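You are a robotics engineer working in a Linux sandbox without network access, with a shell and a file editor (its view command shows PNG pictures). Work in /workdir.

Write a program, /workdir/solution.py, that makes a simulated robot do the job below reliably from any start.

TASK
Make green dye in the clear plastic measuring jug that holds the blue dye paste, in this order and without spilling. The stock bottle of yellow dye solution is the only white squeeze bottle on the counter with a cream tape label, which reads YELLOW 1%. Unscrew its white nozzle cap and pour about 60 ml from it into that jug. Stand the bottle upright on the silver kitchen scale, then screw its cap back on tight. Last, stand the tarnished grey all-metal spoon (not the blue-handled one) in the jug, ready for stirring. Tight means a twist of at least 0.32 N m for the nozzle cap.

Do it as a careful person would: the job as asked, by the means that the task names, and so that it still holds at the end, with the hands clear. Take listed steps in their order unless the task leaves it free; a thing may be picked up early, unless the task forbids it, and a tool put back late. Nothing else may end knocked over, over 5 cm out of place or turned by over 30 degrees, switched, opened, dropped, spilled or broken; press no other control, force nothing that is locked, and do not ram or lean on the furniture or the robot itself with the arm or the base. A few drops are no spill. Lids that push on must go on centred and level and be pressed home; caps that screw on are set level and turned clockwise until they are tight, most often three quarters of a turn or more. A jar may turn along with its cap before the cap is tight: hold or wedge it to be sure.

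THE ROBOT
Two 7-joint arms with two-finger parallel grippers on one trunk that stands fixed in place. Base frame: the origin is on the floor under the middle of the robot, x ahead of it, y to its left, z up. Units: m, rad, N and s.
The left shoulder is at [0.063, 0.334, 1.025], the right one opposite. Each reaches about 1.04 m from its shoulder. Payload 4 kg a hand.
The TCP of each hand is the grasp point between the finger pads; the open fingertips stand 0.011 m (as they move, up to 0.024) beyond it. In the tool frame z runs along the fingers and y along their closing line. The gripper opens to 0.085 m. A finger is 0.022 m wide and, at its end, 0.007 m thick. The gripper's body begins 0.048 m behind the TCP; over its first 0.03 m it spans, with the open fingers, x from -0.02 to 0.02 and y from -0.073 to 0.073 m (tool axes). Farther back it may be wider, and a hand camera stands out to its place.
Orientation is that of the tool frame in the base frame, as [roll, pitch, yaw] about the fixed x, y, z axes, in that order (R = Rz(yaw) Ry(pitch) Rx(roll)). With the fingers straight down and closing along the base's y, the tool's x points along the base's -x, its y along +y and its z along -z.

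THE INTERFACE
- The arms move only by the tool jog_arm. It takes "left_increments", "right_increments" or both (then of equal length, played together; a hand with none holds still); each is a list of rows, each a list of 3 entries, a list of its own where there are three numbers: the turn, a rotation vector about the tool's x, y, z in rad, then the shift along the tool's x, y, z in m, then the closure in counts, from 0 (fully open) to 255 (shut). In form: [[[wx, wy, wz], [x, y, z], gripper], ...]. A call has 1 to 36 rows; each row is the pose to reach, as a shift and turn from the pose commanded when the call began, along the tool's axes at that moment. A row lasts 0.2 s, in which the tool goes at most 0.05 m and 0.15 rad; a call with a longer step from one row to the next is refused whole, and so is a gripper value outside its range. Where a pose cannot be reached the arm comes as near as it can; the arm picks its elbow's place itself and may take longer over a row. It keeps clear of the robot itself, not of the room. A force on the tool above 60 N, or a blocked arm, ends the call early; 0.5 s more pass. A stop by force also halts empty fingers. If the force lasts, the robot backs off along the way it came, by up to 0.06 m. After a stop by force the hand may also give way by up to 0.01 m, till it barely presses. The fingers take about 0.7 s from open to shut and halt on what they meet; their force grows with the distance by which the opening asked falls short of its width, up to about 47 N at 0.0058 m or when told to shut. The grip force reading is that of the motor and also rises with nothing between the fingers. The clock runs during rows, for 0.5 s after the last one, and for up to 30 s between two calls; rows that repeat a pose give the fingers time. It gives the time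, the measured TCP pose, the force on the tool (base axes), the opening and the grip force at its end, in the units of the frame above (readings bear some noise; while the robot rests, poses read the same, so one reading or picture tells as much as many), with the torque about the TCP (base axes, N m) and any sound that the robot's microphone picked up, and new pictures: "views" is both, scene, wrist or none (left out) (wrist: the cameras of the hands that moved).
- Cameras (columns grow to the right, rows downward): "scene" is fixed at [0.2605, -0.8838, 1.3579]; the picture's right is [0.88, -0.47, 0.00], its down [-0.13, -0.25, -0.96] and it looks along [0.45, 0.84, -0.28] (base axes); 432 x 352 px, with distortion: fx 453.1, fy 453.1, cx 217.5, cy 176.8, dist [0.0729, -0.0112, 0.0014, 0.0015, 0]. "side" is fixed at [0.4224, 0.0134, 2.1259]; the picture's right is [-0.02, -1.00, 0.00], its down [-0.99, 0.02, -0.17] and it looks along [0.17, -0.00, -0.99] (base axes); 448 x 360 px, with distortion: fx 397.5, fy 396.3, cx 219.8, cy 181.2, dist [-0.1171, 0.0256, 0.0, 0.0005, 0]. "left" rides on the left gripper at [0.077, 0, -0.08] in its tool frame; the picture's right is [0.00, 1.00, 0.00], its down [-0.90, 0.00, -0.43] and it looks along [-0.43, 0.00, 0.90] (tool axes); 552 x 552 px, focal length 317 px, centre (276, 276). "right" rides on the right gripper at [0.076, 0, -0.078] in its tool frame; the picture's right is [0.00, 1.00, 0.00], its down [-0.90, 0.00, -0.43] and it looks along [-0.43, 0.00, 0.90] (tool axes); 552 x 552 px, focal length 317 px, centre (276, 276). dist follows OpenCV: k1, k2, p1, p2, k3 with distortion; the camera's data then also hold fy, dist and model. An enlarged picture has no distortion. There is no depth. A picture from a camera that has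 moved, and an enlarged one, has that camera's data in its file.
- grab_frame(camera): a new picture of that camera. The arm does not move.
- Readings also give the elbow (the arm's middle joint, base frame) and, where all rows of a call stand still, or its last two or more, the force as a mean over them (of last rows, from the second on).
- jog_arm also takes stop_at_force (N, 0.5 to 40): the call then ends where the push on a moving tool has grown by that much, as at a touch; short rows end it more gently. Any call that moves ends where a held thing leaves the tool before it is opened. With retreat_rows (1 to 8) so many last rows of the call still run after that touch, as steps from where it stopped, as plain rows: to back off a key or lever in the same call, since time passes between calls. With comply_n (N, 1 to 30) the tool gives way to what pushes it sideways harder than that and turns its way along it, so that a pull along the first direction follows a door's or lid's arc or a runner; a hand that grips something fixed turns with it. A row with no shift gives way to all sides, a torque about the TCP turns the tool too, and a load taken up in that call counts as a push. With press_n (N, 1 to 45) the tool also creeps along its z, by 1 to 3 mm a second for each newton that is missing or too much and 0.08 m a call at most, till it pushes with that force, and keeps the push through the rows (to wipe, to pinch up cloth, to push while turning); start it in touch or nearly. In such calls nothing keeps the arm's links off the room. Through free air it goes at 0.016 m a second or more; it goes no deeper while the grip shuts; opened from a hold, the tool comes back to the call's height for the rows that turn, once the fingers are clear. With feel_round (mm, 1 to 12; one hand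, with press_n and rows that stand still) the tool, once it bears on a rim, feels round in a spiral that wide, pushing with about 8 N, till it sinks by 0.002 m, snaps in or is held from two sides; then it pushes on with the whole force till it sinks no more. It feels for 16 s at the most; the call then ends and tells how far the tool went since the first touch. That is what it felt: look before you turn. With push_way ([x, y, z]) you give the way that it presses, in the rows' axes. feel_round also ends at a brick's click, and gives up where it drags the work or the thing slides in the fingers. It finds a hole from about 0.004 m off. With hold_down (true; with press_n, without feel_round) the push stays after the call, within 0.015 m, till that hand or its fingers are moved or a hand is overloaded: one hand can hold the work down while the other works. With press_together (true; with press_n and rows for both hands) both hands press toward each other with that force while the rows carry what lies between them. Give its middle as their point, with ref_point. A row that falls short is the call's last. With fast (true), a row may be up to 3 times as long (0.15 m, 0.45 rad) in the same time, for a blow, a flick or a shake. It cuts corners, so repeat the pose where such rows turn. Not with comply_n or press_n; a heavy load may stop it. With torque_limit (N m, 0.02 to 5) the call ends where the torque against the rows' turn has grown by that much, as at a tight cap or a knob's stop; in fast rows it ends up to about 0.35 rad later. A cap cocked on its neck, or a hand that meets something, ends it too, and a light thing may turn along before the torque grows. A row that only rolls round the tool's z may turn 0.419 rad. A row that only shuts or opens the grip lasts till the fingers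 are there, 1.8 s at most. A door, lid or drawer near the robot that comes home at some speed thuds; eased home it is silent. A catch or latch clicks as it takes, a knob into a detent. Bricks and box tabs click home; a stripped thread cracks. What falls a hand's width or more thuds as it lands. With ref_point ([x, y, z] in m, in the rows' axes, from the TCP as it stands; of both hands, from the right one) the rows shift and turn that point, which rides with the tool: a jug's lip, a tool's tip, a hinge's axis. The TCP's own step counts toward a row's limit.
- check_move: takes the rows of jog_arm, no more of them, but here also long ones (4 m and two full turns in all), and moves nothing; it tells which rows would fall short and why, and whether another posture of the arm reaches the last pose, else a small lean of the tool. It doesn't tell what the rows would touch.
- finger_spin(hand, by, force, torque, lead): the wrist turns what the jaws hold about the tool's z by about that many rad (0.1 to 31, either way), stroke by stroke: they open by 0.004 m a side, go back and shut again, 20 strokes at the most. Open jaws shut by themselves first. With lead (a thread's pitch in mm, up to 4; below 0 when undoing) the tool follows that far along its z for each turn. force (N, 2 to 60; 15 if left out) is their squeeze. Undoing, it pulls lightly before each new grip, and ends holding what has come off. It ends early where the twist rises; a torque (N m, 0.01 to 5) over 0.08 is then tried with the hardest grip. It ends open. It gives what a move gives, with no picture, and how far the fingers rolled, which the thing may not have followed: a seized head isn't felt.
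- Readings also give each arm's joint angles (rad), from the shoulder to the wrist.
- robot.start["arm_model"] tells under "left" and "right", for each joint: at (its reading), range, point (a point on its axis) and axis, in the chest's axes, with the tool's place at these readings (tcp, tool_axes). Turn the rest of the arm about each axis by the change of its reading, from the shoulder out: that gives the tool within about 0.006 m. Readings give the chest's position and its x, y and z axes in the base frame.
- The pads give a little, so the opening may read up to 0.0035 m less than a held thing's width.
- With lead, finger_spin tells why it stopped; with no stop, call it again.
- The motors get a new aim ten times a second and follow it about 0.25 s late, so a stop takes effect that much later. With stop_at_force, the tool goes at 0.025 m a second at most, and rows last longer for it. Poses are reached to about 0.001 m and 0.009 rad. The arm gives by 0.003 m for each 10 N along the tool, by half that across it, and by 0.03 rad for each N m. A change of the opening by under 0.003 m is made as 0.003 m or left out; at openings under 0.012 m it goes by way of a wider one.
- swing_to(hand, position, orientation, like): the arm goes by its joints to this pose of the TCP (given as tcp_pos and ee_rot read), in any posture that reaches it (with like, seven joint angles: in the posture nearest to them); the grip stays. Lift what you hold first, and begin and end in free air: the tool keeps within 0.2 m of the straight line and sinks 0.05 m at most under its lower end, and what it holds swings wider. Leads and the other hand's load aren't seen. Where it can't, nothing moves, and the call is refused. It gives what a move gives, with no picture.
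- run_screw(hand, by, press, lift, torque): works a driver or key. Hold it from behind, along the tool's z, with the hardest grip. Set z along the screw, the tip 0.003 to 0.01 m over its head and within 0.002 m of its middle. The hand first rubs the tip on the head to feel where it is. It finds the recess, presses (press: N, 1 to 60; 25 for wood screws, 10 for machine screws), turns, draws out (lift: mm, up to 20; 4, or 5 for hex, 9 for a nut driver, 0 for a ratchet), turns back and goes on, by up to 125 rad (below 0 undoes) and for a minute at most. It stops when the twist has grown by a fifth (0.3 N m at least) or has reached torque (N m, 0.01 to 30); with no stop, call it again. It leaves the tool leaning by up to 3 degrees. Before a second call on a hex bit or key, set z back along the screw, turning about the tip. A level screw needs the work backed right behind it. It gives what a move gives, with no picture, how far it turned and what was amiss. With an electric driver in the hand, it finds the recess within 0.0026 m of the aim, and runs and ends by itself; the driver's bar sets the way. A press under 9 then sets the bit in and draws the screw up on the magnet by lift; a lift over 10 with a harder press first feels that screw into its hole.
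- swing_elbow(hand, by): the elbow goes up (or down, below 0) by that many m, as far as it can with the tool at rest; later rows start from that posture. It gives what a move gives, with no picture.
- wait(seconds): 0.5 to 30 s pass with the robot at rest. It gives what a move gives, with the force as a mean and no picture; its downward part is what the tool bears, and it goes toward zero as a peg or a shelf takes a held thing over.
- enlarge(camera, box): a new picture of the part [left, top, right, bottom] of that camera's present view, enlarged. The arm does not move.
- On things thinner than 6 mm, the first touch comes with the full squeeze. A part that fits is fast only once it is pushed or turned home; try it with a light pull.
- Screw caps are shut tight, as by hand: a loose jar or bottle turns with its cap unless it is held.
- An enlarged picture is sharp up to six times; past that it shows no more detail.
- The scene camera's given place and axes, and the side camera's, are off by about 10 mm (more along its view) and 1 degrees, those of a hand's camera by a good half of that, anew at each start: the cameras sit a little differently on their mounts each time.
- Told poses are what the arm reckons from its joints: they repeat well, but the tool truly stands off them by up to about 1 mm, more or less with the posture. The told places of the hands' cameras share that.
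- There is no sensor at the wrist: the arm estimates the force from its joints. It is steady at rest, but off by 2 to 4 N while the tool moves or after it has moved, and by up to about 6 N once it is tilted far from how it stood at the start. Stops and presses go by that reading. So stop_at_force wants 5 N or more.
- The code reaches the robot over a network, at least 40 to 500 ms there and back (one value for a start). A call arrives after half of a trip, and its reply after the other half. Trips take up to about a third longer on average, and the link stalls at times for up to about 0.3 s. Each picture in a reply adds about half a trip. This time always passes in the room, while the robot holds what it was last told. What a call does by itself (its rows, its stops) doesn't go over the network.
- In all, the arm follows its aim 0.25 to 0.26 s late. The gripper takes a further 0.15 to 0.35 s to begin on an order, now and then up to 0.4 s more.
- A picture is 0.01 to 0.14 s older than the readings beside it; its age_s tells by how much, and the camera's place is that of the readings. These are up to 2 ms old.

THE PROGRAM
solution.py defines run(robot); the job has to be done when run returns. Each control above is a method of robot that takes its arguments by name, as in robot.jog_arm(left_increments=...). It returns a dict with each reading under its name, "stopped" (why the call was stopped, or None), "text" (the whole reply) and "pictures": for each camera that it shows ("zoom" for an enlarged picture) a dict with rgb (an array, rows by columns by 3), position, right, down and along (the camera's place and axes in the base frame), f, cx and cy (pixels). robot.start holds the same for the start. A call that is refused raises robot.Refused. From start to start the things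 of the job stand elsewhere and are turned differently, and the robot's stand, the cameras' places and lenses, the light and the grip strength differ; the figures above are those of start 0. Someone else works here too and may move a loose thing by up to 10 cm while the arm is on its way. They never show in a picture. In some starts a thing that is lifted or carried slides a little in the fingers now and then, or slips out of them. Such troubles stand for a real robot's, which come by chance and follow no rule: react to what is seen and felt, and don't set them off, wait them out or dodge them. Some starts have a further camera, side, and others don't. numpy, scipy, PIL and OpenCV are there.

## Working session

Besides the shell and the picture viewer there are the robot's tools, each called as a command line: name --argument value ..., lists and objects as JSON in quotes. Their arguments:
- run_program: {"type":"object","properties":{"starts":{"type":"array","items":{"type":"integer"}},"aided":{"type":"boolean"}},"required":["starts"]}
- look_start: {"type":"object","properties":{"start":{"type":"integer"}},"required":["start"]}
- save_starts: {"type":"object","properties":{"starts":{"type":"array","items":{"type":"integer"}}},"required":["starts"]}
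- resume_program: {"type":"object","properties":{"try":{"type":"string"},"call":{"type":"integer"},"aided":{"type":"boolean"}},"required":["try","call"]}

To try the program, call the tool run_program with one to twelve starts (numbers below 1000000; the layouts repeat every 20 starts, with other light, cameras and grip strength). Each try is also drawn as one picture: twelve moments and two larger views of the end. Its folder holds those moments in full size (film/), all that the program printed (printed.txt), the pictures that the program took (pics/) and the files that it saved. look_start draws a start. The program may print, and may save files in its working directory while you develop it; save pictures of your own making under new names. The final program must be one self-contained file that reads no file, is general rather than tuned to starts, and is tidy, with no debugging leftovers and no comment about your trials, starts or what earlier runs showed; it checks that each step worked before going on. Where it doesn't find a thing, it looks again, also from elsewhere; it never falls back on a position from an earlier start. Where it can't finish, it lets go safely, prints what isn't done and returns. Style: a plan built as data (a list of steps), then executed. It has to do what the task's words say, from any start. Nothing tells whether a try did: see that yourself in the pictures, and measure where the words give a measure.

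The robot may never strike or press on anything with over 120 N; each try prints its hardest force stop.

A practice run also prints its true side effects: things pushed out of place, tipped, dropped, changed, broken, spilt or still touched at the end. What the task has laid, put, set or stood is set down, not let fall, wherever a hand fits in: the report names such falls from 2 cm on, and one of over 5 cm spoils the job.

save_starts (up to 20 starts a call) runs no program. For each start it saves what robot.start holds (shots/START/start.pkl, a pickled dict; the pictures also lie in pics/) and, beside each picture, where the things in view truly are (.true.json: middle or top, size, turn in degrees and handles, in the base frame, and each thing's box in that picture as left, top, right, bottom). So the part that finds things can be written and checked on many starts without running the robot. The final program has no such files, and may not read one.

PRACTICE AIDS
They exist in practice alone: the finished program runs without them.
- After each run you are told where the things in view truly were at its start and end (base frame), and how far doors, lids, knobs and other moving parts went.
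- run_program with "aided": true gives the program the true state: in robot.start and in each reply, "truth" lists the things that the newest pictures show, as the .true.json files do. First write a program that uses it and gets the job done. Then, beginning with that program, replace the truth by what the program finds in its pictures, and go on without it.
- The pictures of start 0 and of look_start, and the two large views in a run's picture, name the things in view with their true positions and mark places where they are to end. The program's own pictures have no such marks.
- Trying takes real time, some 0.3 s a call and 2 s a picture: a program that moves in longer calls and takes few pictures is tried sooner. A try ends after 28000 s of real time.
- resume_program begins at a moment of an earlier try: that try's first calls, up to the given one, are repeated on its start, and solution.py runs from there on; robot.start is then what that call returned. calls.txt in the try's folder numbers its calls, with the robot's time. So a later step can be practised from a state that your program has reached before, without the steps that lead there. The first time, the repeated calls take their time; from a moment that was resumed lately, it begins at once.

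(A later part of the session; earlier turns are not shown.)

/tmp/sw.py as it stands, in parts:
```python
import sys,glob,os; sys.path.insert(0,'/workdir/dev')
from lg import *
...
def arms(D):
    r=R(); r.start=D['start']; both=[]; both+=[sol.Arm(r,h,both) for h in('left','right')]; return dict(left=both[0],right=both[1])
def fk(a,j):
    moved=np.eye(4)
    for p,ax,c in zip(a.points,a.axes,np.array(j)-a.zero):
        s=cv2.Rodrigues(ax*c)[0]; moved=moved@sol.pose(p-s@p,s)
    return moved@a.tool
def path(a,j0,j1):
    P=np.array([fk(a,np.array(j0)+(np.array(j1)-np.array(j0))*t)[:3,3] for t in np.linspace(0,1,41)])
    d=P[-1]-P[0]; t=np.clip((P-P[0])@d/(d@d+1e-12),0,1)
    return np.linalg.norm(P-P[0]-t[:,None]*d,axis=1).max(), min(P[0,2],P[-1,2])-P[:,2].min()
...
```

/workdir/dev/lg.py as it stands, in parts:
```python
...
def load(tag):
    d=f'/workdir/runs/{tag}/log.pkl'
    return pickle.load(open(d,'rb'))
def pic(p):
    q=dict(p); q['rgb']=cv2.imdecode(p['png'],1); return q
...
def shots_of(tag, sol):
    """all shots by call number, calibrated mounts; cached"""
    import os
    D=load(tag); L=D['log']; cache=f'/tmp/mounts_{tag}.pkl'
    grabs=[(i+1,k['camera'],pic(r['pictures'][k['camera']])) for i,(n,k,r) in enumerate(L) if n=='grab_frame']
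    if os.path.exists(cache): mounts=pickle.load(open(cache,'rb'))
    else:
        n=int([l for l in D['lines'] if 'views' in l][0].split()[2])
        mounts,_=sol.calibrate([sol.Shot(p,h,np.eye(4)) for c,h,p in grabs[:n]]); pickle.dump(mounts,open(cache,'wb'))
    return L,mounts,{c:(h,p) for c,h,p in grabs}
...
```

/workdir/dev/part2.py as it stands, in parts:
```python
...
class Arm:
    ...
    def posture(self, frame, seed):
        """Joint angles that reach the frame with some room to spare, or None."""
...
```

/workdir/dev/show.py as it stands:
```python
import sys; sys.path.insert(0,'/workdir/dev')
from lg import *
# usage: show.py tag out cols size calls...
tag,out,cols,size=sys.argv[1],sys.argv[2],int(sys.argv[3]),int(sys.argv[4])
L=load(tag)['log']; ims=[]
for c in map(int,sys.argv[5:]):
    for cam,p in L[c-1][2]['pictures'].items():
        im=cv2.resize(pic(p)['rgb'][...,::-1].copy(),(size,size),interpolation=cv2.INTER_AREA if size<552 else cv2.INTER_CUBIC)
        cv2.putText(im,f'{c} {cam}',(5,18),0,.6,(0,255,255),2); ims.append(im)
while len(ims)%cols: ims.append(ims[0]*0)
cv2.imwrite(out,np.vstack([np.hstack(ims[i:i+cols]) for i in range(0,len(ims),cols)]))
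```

View /workdir/m.png

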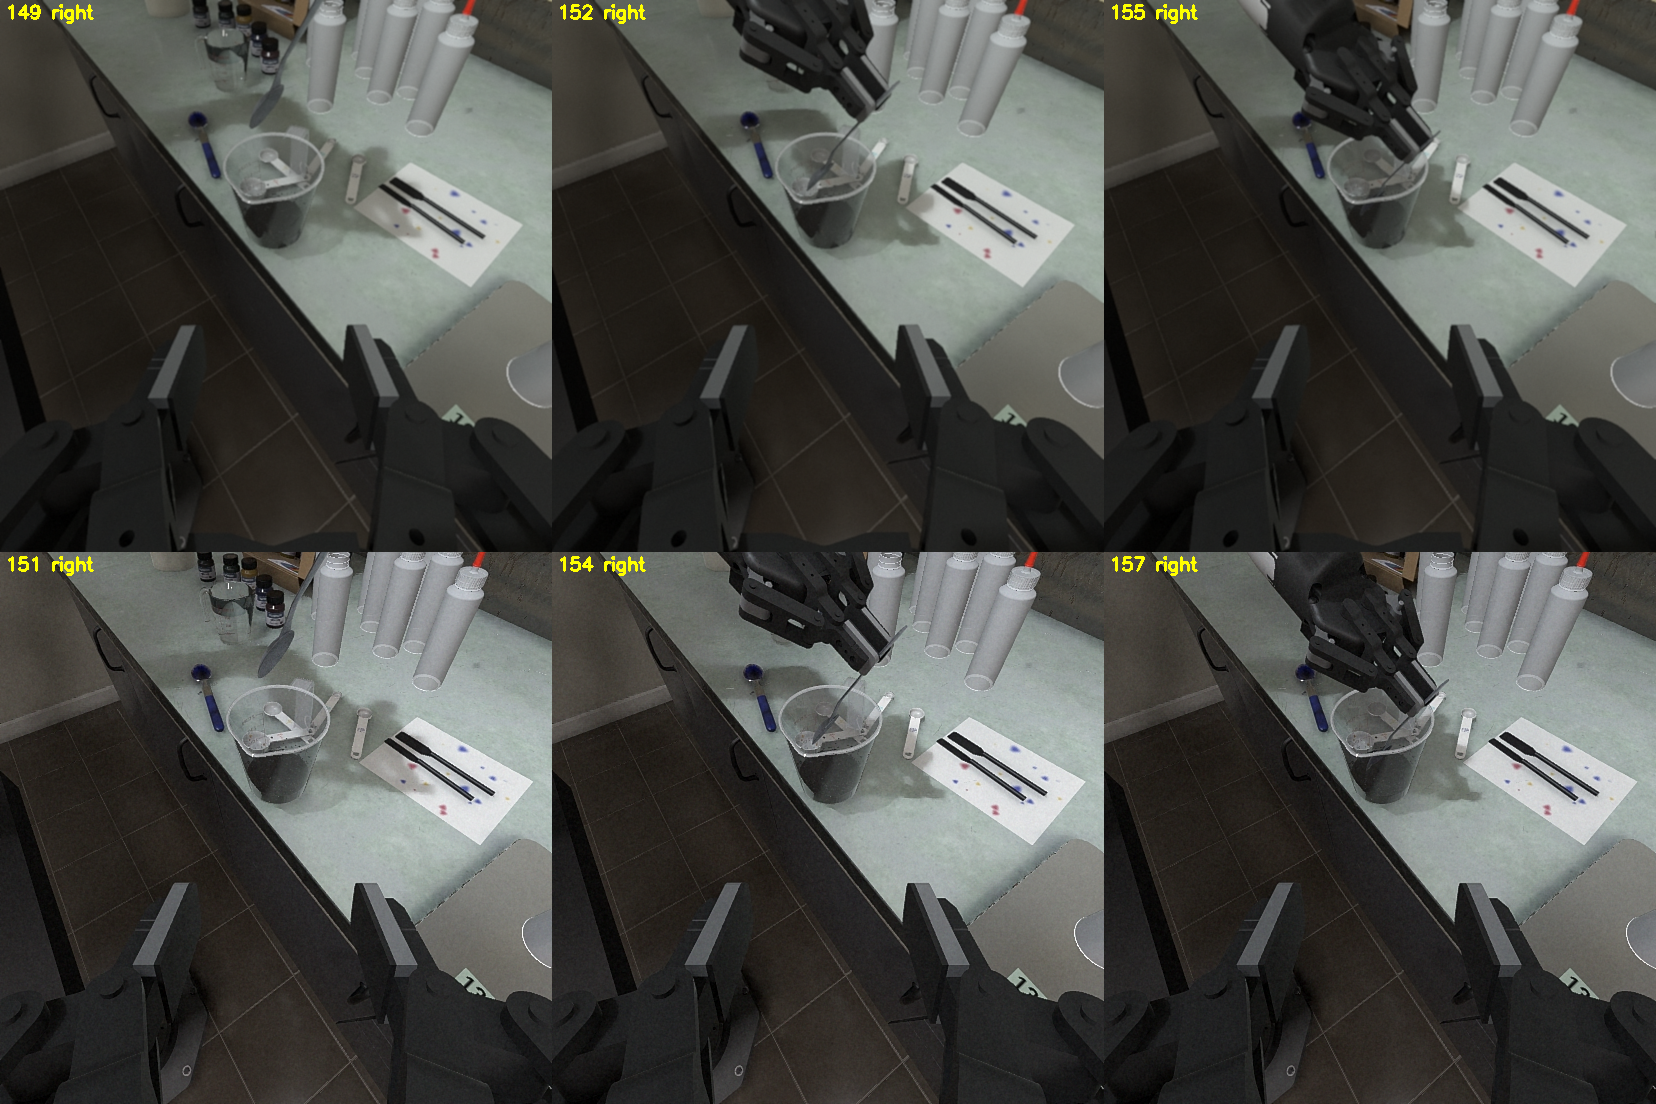

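```bash
cd /workdir/dev; cat > /tmp/peek.py <<'EOF'
import sys,glob,os; sys.path.insert(0,'/workdir/dev')
from lg import *
ims=[]
for d in sorted(sum((glob.glob(f'/workdir/runs/{p}_start*') for p in sys.argv[1:]),[])):
    tag=os.path.basename(d); D=load(tag)
    f=[l.split() for l in D['lines'] if ' full ' in l]
    for n,k,r in D['log']:
        if n=='enlarge' and f:
            im=cv2.resize(pic(r['pictures']['zoom'])['rgb'][...,::-1].copy(),(180,180),interpolation=cv2.INTER_AREA)
            cv2.putText(im,f'{tag[:3]}/{tag[9:]}',(3,14),0,.5,(0,0,255),2); cv2.putText(im,f'{f[-1][3]}>{f[-1][5]}',(3,174),0,.55,(0,0,255),2); ims.append(im)
while len(ims)%6: ims.append(ims[0]*0)
cv2.imwrite('/workdir/m.png',np.vstack([np.hstack(ims[i:i+6]) for i in range(0,len(ims),6)]))
EOF
python /tmp/peek.py 017 018; grep -h " full " ../runs/01[78]*/lines.txt | cut -c10-
cat > /tmp/sw2.py <<'EOF'
import sys; sys.path.insert(0,'/tmp')
from sw import *
for d in sorted(glob.glob('/workdir/runs/018_start*')):
    tag=os.path.basename(d); D=load(tag); a=arms(D)['left']; prev=D['start']
    for i,(n,k,r) in enumerate(D['log']):
        if n=='swing_to' and k['hand']=='left' and prev['left_joint angles'][5]*r['left_joint angles'][5]<0:
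            j0,j1=np.array(prev['left_joint angles']),np.array(r['left_joint angles']); m=(j0+j1)/2
            T=fk(a,m); T[:3,3]=(fk(a,j0)[:3,3]+fk(a,j1)[:3,3])/2+[0,0,0.04]
            jm=a.posture(T,m)
            print(tag,i+1,np.round(path(a,j0,j1),3),T[:3,3].round(2),jm is not None and (jm.round(1),np.round(path(a,j0,jm),3),np.round(path(a,jm,j1),3)))
        if 'clock' in r: prev=r
EOF
python /tmp/sw2.py
```

```text
  full 176.0 now 116.5 poured 59.5 lag 2.34
  full 170.5 now 110.0 poured 60.5 lag 2.14
  full 136.0 now 74.5 poured 61.5 lag 2.40
  full 166.0 now 106.0 poured 60.0 lag 2.23
  full 165.5 now 105.0 poured 60.5 lag 2.18
  full 151.0 now 89.0 poured 62.0 lag 2.23
  full 149.0 now 88.5 poured 60.5 lag 2.19
  full 138.0 now 77.0 poured 61.0 lag 2.01
  full 151.5 now 89.0 poured 62.5 lag 2.30
  full 172.0 now 110.5 poured 61.5 lag 2.19
  full 161.5 now 100.5 poured 61.0 lag 2.46
  full 145.5 now 83.0 poured 62.5 lag 2.30
  full 135.5 now 80.5 poured 55.0 lag 2.57
  full 152.0 now 93.0 poured 59.0 lag 2.56
  full 155.0 now 95.0 poured 60.0 lag 2.29
  full 173.0 now 113.0 poured 60.0 lag 2.30
  full 152.0 now 94.5 poured 57.5 lag 2.47
  full 133.5 now 76.5 poured 57.0 lag 2.53
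  full 126.0 now 69.0 poured 57.0 lag 2.43
  full 169.5 now 107.5 poured 62.0 lag 2.19
  full 130.0 now 74.0 poured 56.0 lag 2.52
  full 151.5 now 93.5 poured 58.0 lag 2.38
  full 177.0 now 117.0 poured 60.0 lag 2.50
018_start14 22 [0.245 0.   ] [0.5  0.14 1.19] (array([ 0.8, -0.2,  0.1,  2.1, -1.9, -0.4,  1.9]), array([0.133, 0.   ]), array([0.055, 0.   ]))
018_start14 139 [0.189 0.057] [0.55 0.06 1.2 ] (array([ 0.5,  0.1, -0. ,  1.6,  0.1,  0.7,  0.7]), array([0.034, 0.   ]), array([0.051, 0.005]))
018_start17 22 [0.26 0.  ] [0.54 0.14 1.19] (array([ 0.3, -0.1, -0.2,  2.1, -1.4, -0.3,  1.4]), array([0.084, 0.   ]), array([0.08, 0.  ]))
018_start17 139 [0.184 0.058] [0.55 0.05 1.2 ] (array([ 0.5,  0.1, -0. ,  1.6,  0.1,  0.7,  0.6]), array([0.03, 0.  ]), array([0.05 , 0.006]))
018_start23 22 [0.255 0.   ] [0.48 0.14 1.19] (array([ 0.6, -0.3, -0. ,  2.2, -1.9, -0.3,  1.9]), array([0.136, 0.   ]), array([0.063, 0.   ]))
018_start23 140 [0.214 0.063] [0.53 0.07 1.2 ] (array([ 0.9,  0. ,  0.3,  1.7,  0.3,  0.7, -1. ]), array([0.015, 0.   ]), array([0.054, 0.004]))
018_start24 24 [0.342 0.   ] [0.48 0.11 1.19] (array([ 0.4,  0. , -0.5,  2.5, -0.8, -1. ,  0.3]), array([0.088, 0.006]), array([0.122, 0.   ]))
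018_start24 135 [0.275 0.065] [0.53 0.14 1.2 ] (array([ 0.8, -0.1,  0.3,  1.7,  0.3,  0.7, -0.9]), array([0.022, 0.   ]), array([0.061, 0.   ]))
018_start25 22 [0.231 0.   ] [0.54 0.14 1.19] (array([ 0.9, -0.1,  0.3,  2.1, -1.9, -0.3,  2. ]), array([0.133, 0.   ]), array([0.046, 0.   ]))
018_start25 133 [0.206 0.058] [0.58 0.07 1.2 ] (array([ 0.8,  0.1,  0.3,  1.5,  0.2,  0.8, -0.9]), array([0.012, 0.   ]), array([0.056, 0.005]))
018_start26 22 [0.213 0.009] [0.52 0.17 1.19] (array([-0.5, -0.2, -0.7,  2.1, -0.3,  0.2,  0.3]), array([0.039, 0.004]), array([0.101, 0.   ]))
018_start26 133 [0.228 0.068] [0.55 0.12 1.2 ] (array([ 0.8,  0. ,  0.3,  1.6,  0.3,  0.8, -1. ]), array([0.01, 0.  ]), array([0.051, 0.003]))
018_start27 22 [0.255 0.002] [0.47 0.16 1.19] (array([ 0.5, -0.3, -0. ,  2.2, -1.9, -0.3,  1.9]), array([0.136, 0.   ]), array([0.068, 0.001]))
018_start27 176 [0.417 0.   ] [0.53 0.41 1.17] False
018_start28 22 [0.225 0.   ] [0.55 0.14 1.19] (array([ 0.3, -0.1, -0.1,  2. , -2.1, -0.2,  2.2]), array([0.138, 0.   ]), array([0.075, 0.007]))
018_start28 145 [0.125 0.   ] [0.54 0.08 1.2 ] (array([-1.1,  0.5, -1.7,  1.9, -0.3,  0.2,  0.9]), array([0.171, 0.   ]), array([0.106, 0.075]))
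018_start29 22 [0.258 0.001] [0.48 0.14 1.19] (array([ 0.7, -0.3,  0. ,  2.2, -1.9, -0.3,  1.9]), array([0.138, 0.   ]), array([0.063, 0.   ]))
018_start29 133 [0.237 0.063] [0.55 0.1  1.2 ] (array([ 0.9,  0. ,  0.3,  1.6,  0.3,  0.7, -1. ]), array([0.018, 0.   ]), array([0.058, 0.003]))
018_start30 22 [0.265 0.   ] [0.51 0.18 1.19] (array([ 0.2, -0.2, -0.3,  2.2, -1.4, -0.2,  1.3]), array([0.083, 0.   ]), array([0.088, 0.   ]))
018_start30 133 [0.241 0.068] [0.58 0.14 1.2 ] (array([ 0.8,  0.1,  0.4,  1.6,  0.3,  0.8, -1.3]), array([0.011, 0.   ]), array([0.053, 0.003]))
018_start31 22 [0.466 0.   ] [0.48 0.13 1.19] (array([ 0.8,  0.2, -0.3,  2.4, -1.1, -1.4,  0.8]), array([0.16 , 0.034]), array([0.106, 0.   ]))
018_start31 133 [0.212 0.06 ] [0.55 0.07 1.2 ] (array([ 0.9,  0.1,  0.4,  1.6,  0.3,  0.8, -1. ]), array([0.013, 0.   ]), array([0.054, 0.004]))
018_start32 22 [0.242 0.   ] [0.52 0.14 1.19] (array([ 0.7, -0.2,  0.1,  2.1, -1.8, -0.3,  1.9]), array([0.123, 0.   ]), array([0.057, 0.   ]))
018_start32 149 [0.205 0.058] [0.55 0.07 1.2 ] (array([ 0.8,  0.1,  0.3,  1.6,  0.2,  0.7, -0.9]), array([0.018, 0.   ]), array([0.056, 0.005]))
```

View /workdir/m.png

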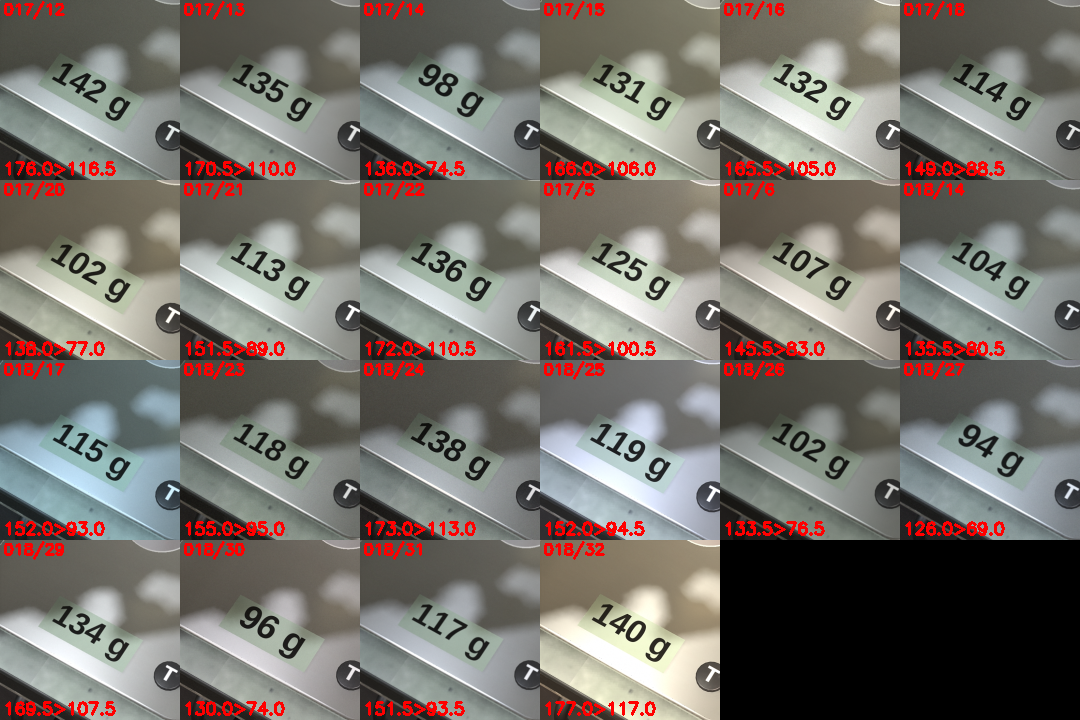

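```bash
cd /workdir/runs; for d in 017_start{12,14,20,22,6} 018_start*; do echo $d $(grep -h " tilt \| full " $d/lines.txt | cut -c10-); done; grep -h "touched\|stands 0\|stands \[" 018*/lines.txt | cut -c10- | paste - - - | head -20; grep -h "turned\|cap gap" 018_start{14,23,29,31}/lines.txt | cut -c10- | tr '\n' ';'
```

```text
017_start12 tilt 84.32 reached 84.21 full 176.0 now 116.5 poured 59.5 lag 2.34
017_start14 tilt 88.08 reached 88.22 full 136.0 now 74.5 poured 61.5 lag 2.40
017_start20 tilt 87.89 reached 87.59 full 138.0 now 77.0 poured 61.0 lag 2.01
017_start22 tilt 84.69 reached 84.61 full 172.0 now 110.5 poured 61.5 lag 2.19
017_start6 tilt 87.17 reached 87.31 full 145.5 now 83.0 poured 62.5 lag 2.30
018_start14 tilt 88.13 reached 87.82 full 135.5 now 80.5 poured 55.0 lag 2.57
018_start17 tilt 86.56 reached 86.62 full 152.0 now 93.0 poured 59.0 lag 2.56
018_start23 tilt 86.27 reached 86.16 full 155.0 now 95.0 poured 60.0 lag 2.29
018_start24 tilt 84.60 reached 84.50 full 173.0 now 113.0 poured 60.0 lag 2.30
018_start25 tilt 86.56 reached 86.39 full 152.0 now 94.5 poured 57.5 lag 2.47
018_start26 tilt 88.33 reached 88.17 full 133.5 now 76.5 poured 57.0 lag 2.53
018_start27 tilt 89.06 reached 88.80 full 126.0 now 69.0 poured 57.0 lag 2.43
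018_start28
018_start29 tilt 84.92 reached 84.90 full 169.5 now 107.5 poured 62.0 lag 2.19
018_start30 tilt 88.67 reached 88.40 full 130.0 now 74.0 poured 56.0 lag 2.52
018_start31 tilt 86.60 reached 86.39 full 151.5 now 93.5 poured 58.0 lag 2.38
018_start32 tilt 84.22 reached 84.33 full 177.0 now 117.0 poured 60.0 lag 2.50
  touched True at 0.8 mm	  stands [ 0.6897 -0.3514  0.9181] lean 0.3	  spoon stands [0.59  0.012 0.903] [-0.17  0.61 -0.77] 0.70
  touched True at 0.9 mm	  stands [ 0.6891 -0.3496  0.9182] lean 0.2	  spoon stands [0.591 0.015 0.905] [-0.16  0.62 -0.77] 0.69
  touched True at 0.6 mm	  stands [ 0.6394 -0.3503  0.9169] lean 0.5	  spoon stands [0.54  0.013 0.904] [-0.16  0.61 -0.77] 0.68
  touched True at 0.3 mm	  stands [ 0.6383 -0.3498  0.9184] lean 0.3	  spoon stands [0.541 0.016 0.904] [-0.15  0.63 -0.76] 0.72
  touched True at 0.0 mm	  stands [ 0.7401 -0.3493  0.9174] lean 0.6	  touched True at 0.9 mm
  stands [ 0.6886 -0.3015  0.9178] lean 0.5	  spoon stands [0.591 0.064 0.903] [-0.16  0.62 -0.77] 0.69	  touched True at -0.7 mm
  stands [ 0.6899 -0.3497  0.9173] lean 0.3	  touched True at -1.8 mm	  stands [ 0.6902 -0.3499  0.9168] lean 1.0
  touched True at 0.7 mm	  stands [ 0.7378 -0.3009  0.9169] lean 0.3	  spoon stands [0.64  0.062 0.904] [-0.16  0.61 -0.78] 0.70
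  touched True at 0.4 mm	  stands [ 0.6901 -0.3489  0.9171] lean 0.5	  spoon stands [0.593 0.015 0.905] [-0.16  0.62 -0.77] 0.72
  touched True at 0.7 mm	  stands [ 0.6902 -0.3495  0.9181] lean 0.6	  spoon stands [0.59  0.013 0.905] [-0.17  0.62 -0.77] 0.72
  cap gap 4.8 0.81;  turned 97 twist -0.00 slack 0.05;  turned 192 twist -0.08 slack 0.12;  turned 288 twist 0.08 slack -0.07;  turned 385 twist 0.10 slack -0.05;  turned 441 twist 0.01 slack 0.10;  turned 445 twist -0.13 slack -0.05;  cap gap -0.4 0.59;  cap gap 5.0 0.55;  turned 95 twist 0.13 slack -0.17;  turned 190 twist -0.13 slack -0.08;  turned 286 twist -0.02 slack -0.31;  turned 381 twist -0.13 slack -0.16;  turned 456 twist -0.10 slack -0.28;  cap gap 13.0 0.59;  turned 458 twist 0.14 slack -0.26;  cap gap 0.6 0.09;  cap gap 5.0 0.87;  turned 96 twist -0.08 slack -0.30;  turned 192 twist 0.30 slack -0.41;  turned 288 twist 0.06 slack -0.33;  turned 384 twist 0.02 slack -0.20;  turned 457 twist -0.23 slack -0.18;  cap gap 0.6 1.20;  cap gap 5.0 0.74;  turned 95 twist -0.03 slack 0.15;  turned 190 twist -0.03 slack 0.27;  turned 286 twist -0.09 slack 0.17;  turned 382 twist 0.02 slack -0.02;  turned 459 twist -0.23 slack 0.15;  cap gap 0.6 0.66;
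```

```bash
cd /workdir/dev; sed -n '/screw its cap on/,/let go/p' ../runs/018_start23/lines.txt; grep -h "cap gap" ../runs/01[5678]*/lines.txt | awk '{print $(NF-1), $NF}' | sort -k2 -n | head -24 | tr '\n' ';'; python show.py 018_start23 /workdir/m.png 3 552 $(grep "cap gap" ../runs/018_start23/lines.txt | awk '{print $1}')
```

```text
 93   252 == screw its cap on tight
 96   258  held cap [ 0.5  0.6 -1. ] [ 0.8 -0.6  0. ] 0.86
 96   258  neck [-0.8  1.2 -0. ] 0.82
 98   264  miss [-0.1  0.   0. ] held up [ 0.2 -0.   3.1]
100   266  cap gap 5.0 0.55
100   266  held up [ 0.7 -0.1  3.1]
101   269  turned 95 twist 0.13 slack -0.17
106   282  turned 190 twist -0.13 slack -0.08
111   294  turned 286 twist -0.02 slack -0.31
116   307  turned 381 twist -0.13 slack -0.16
121   322  right stopped: stopped in row 27 (right hand): the torque grew by the amount asked; the commanded pose is now the measured one
121   322  turned 456 twist -0.10 slack -0.28
122   324  right stopped: stopped in row 4 (right hand): the torque grew by the amount asked; the commanded pose is now the measured one
123   324  cap gap 13.0 0.59
128   334  right stopped: stopped in row 3 (right hand): the torque grew by the amount asked; the commanded pose is now the measured one
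128   334  turned 458 twist 0.14 slack -0.26
129   336  right stopped: stopped in row 4 (right hand): the torque grew by the amount asked; the commanded pose is now the measured one
130   336  cap gap 0.6 0.09
132   341 == let go of the bottle
0.6 0.09;0.2 0.41;0.6 0.42;0.0 0.50;0.4 0.51;0.0 0.53;0.4 0.53;-0.4 0.54;-0.4 0.54;0.2 0.54;5.0 0.54;-0.4 0.55;0.4 0.55;5.0 0.55;0.4 0.58;-0.4 0.59;13.0 0.59;-0.2 0.60;-0.4 0.60;0.0 0.60;4.8 0.60;-0.2 0.64;0.4 0.64;0.2 0.65;
```

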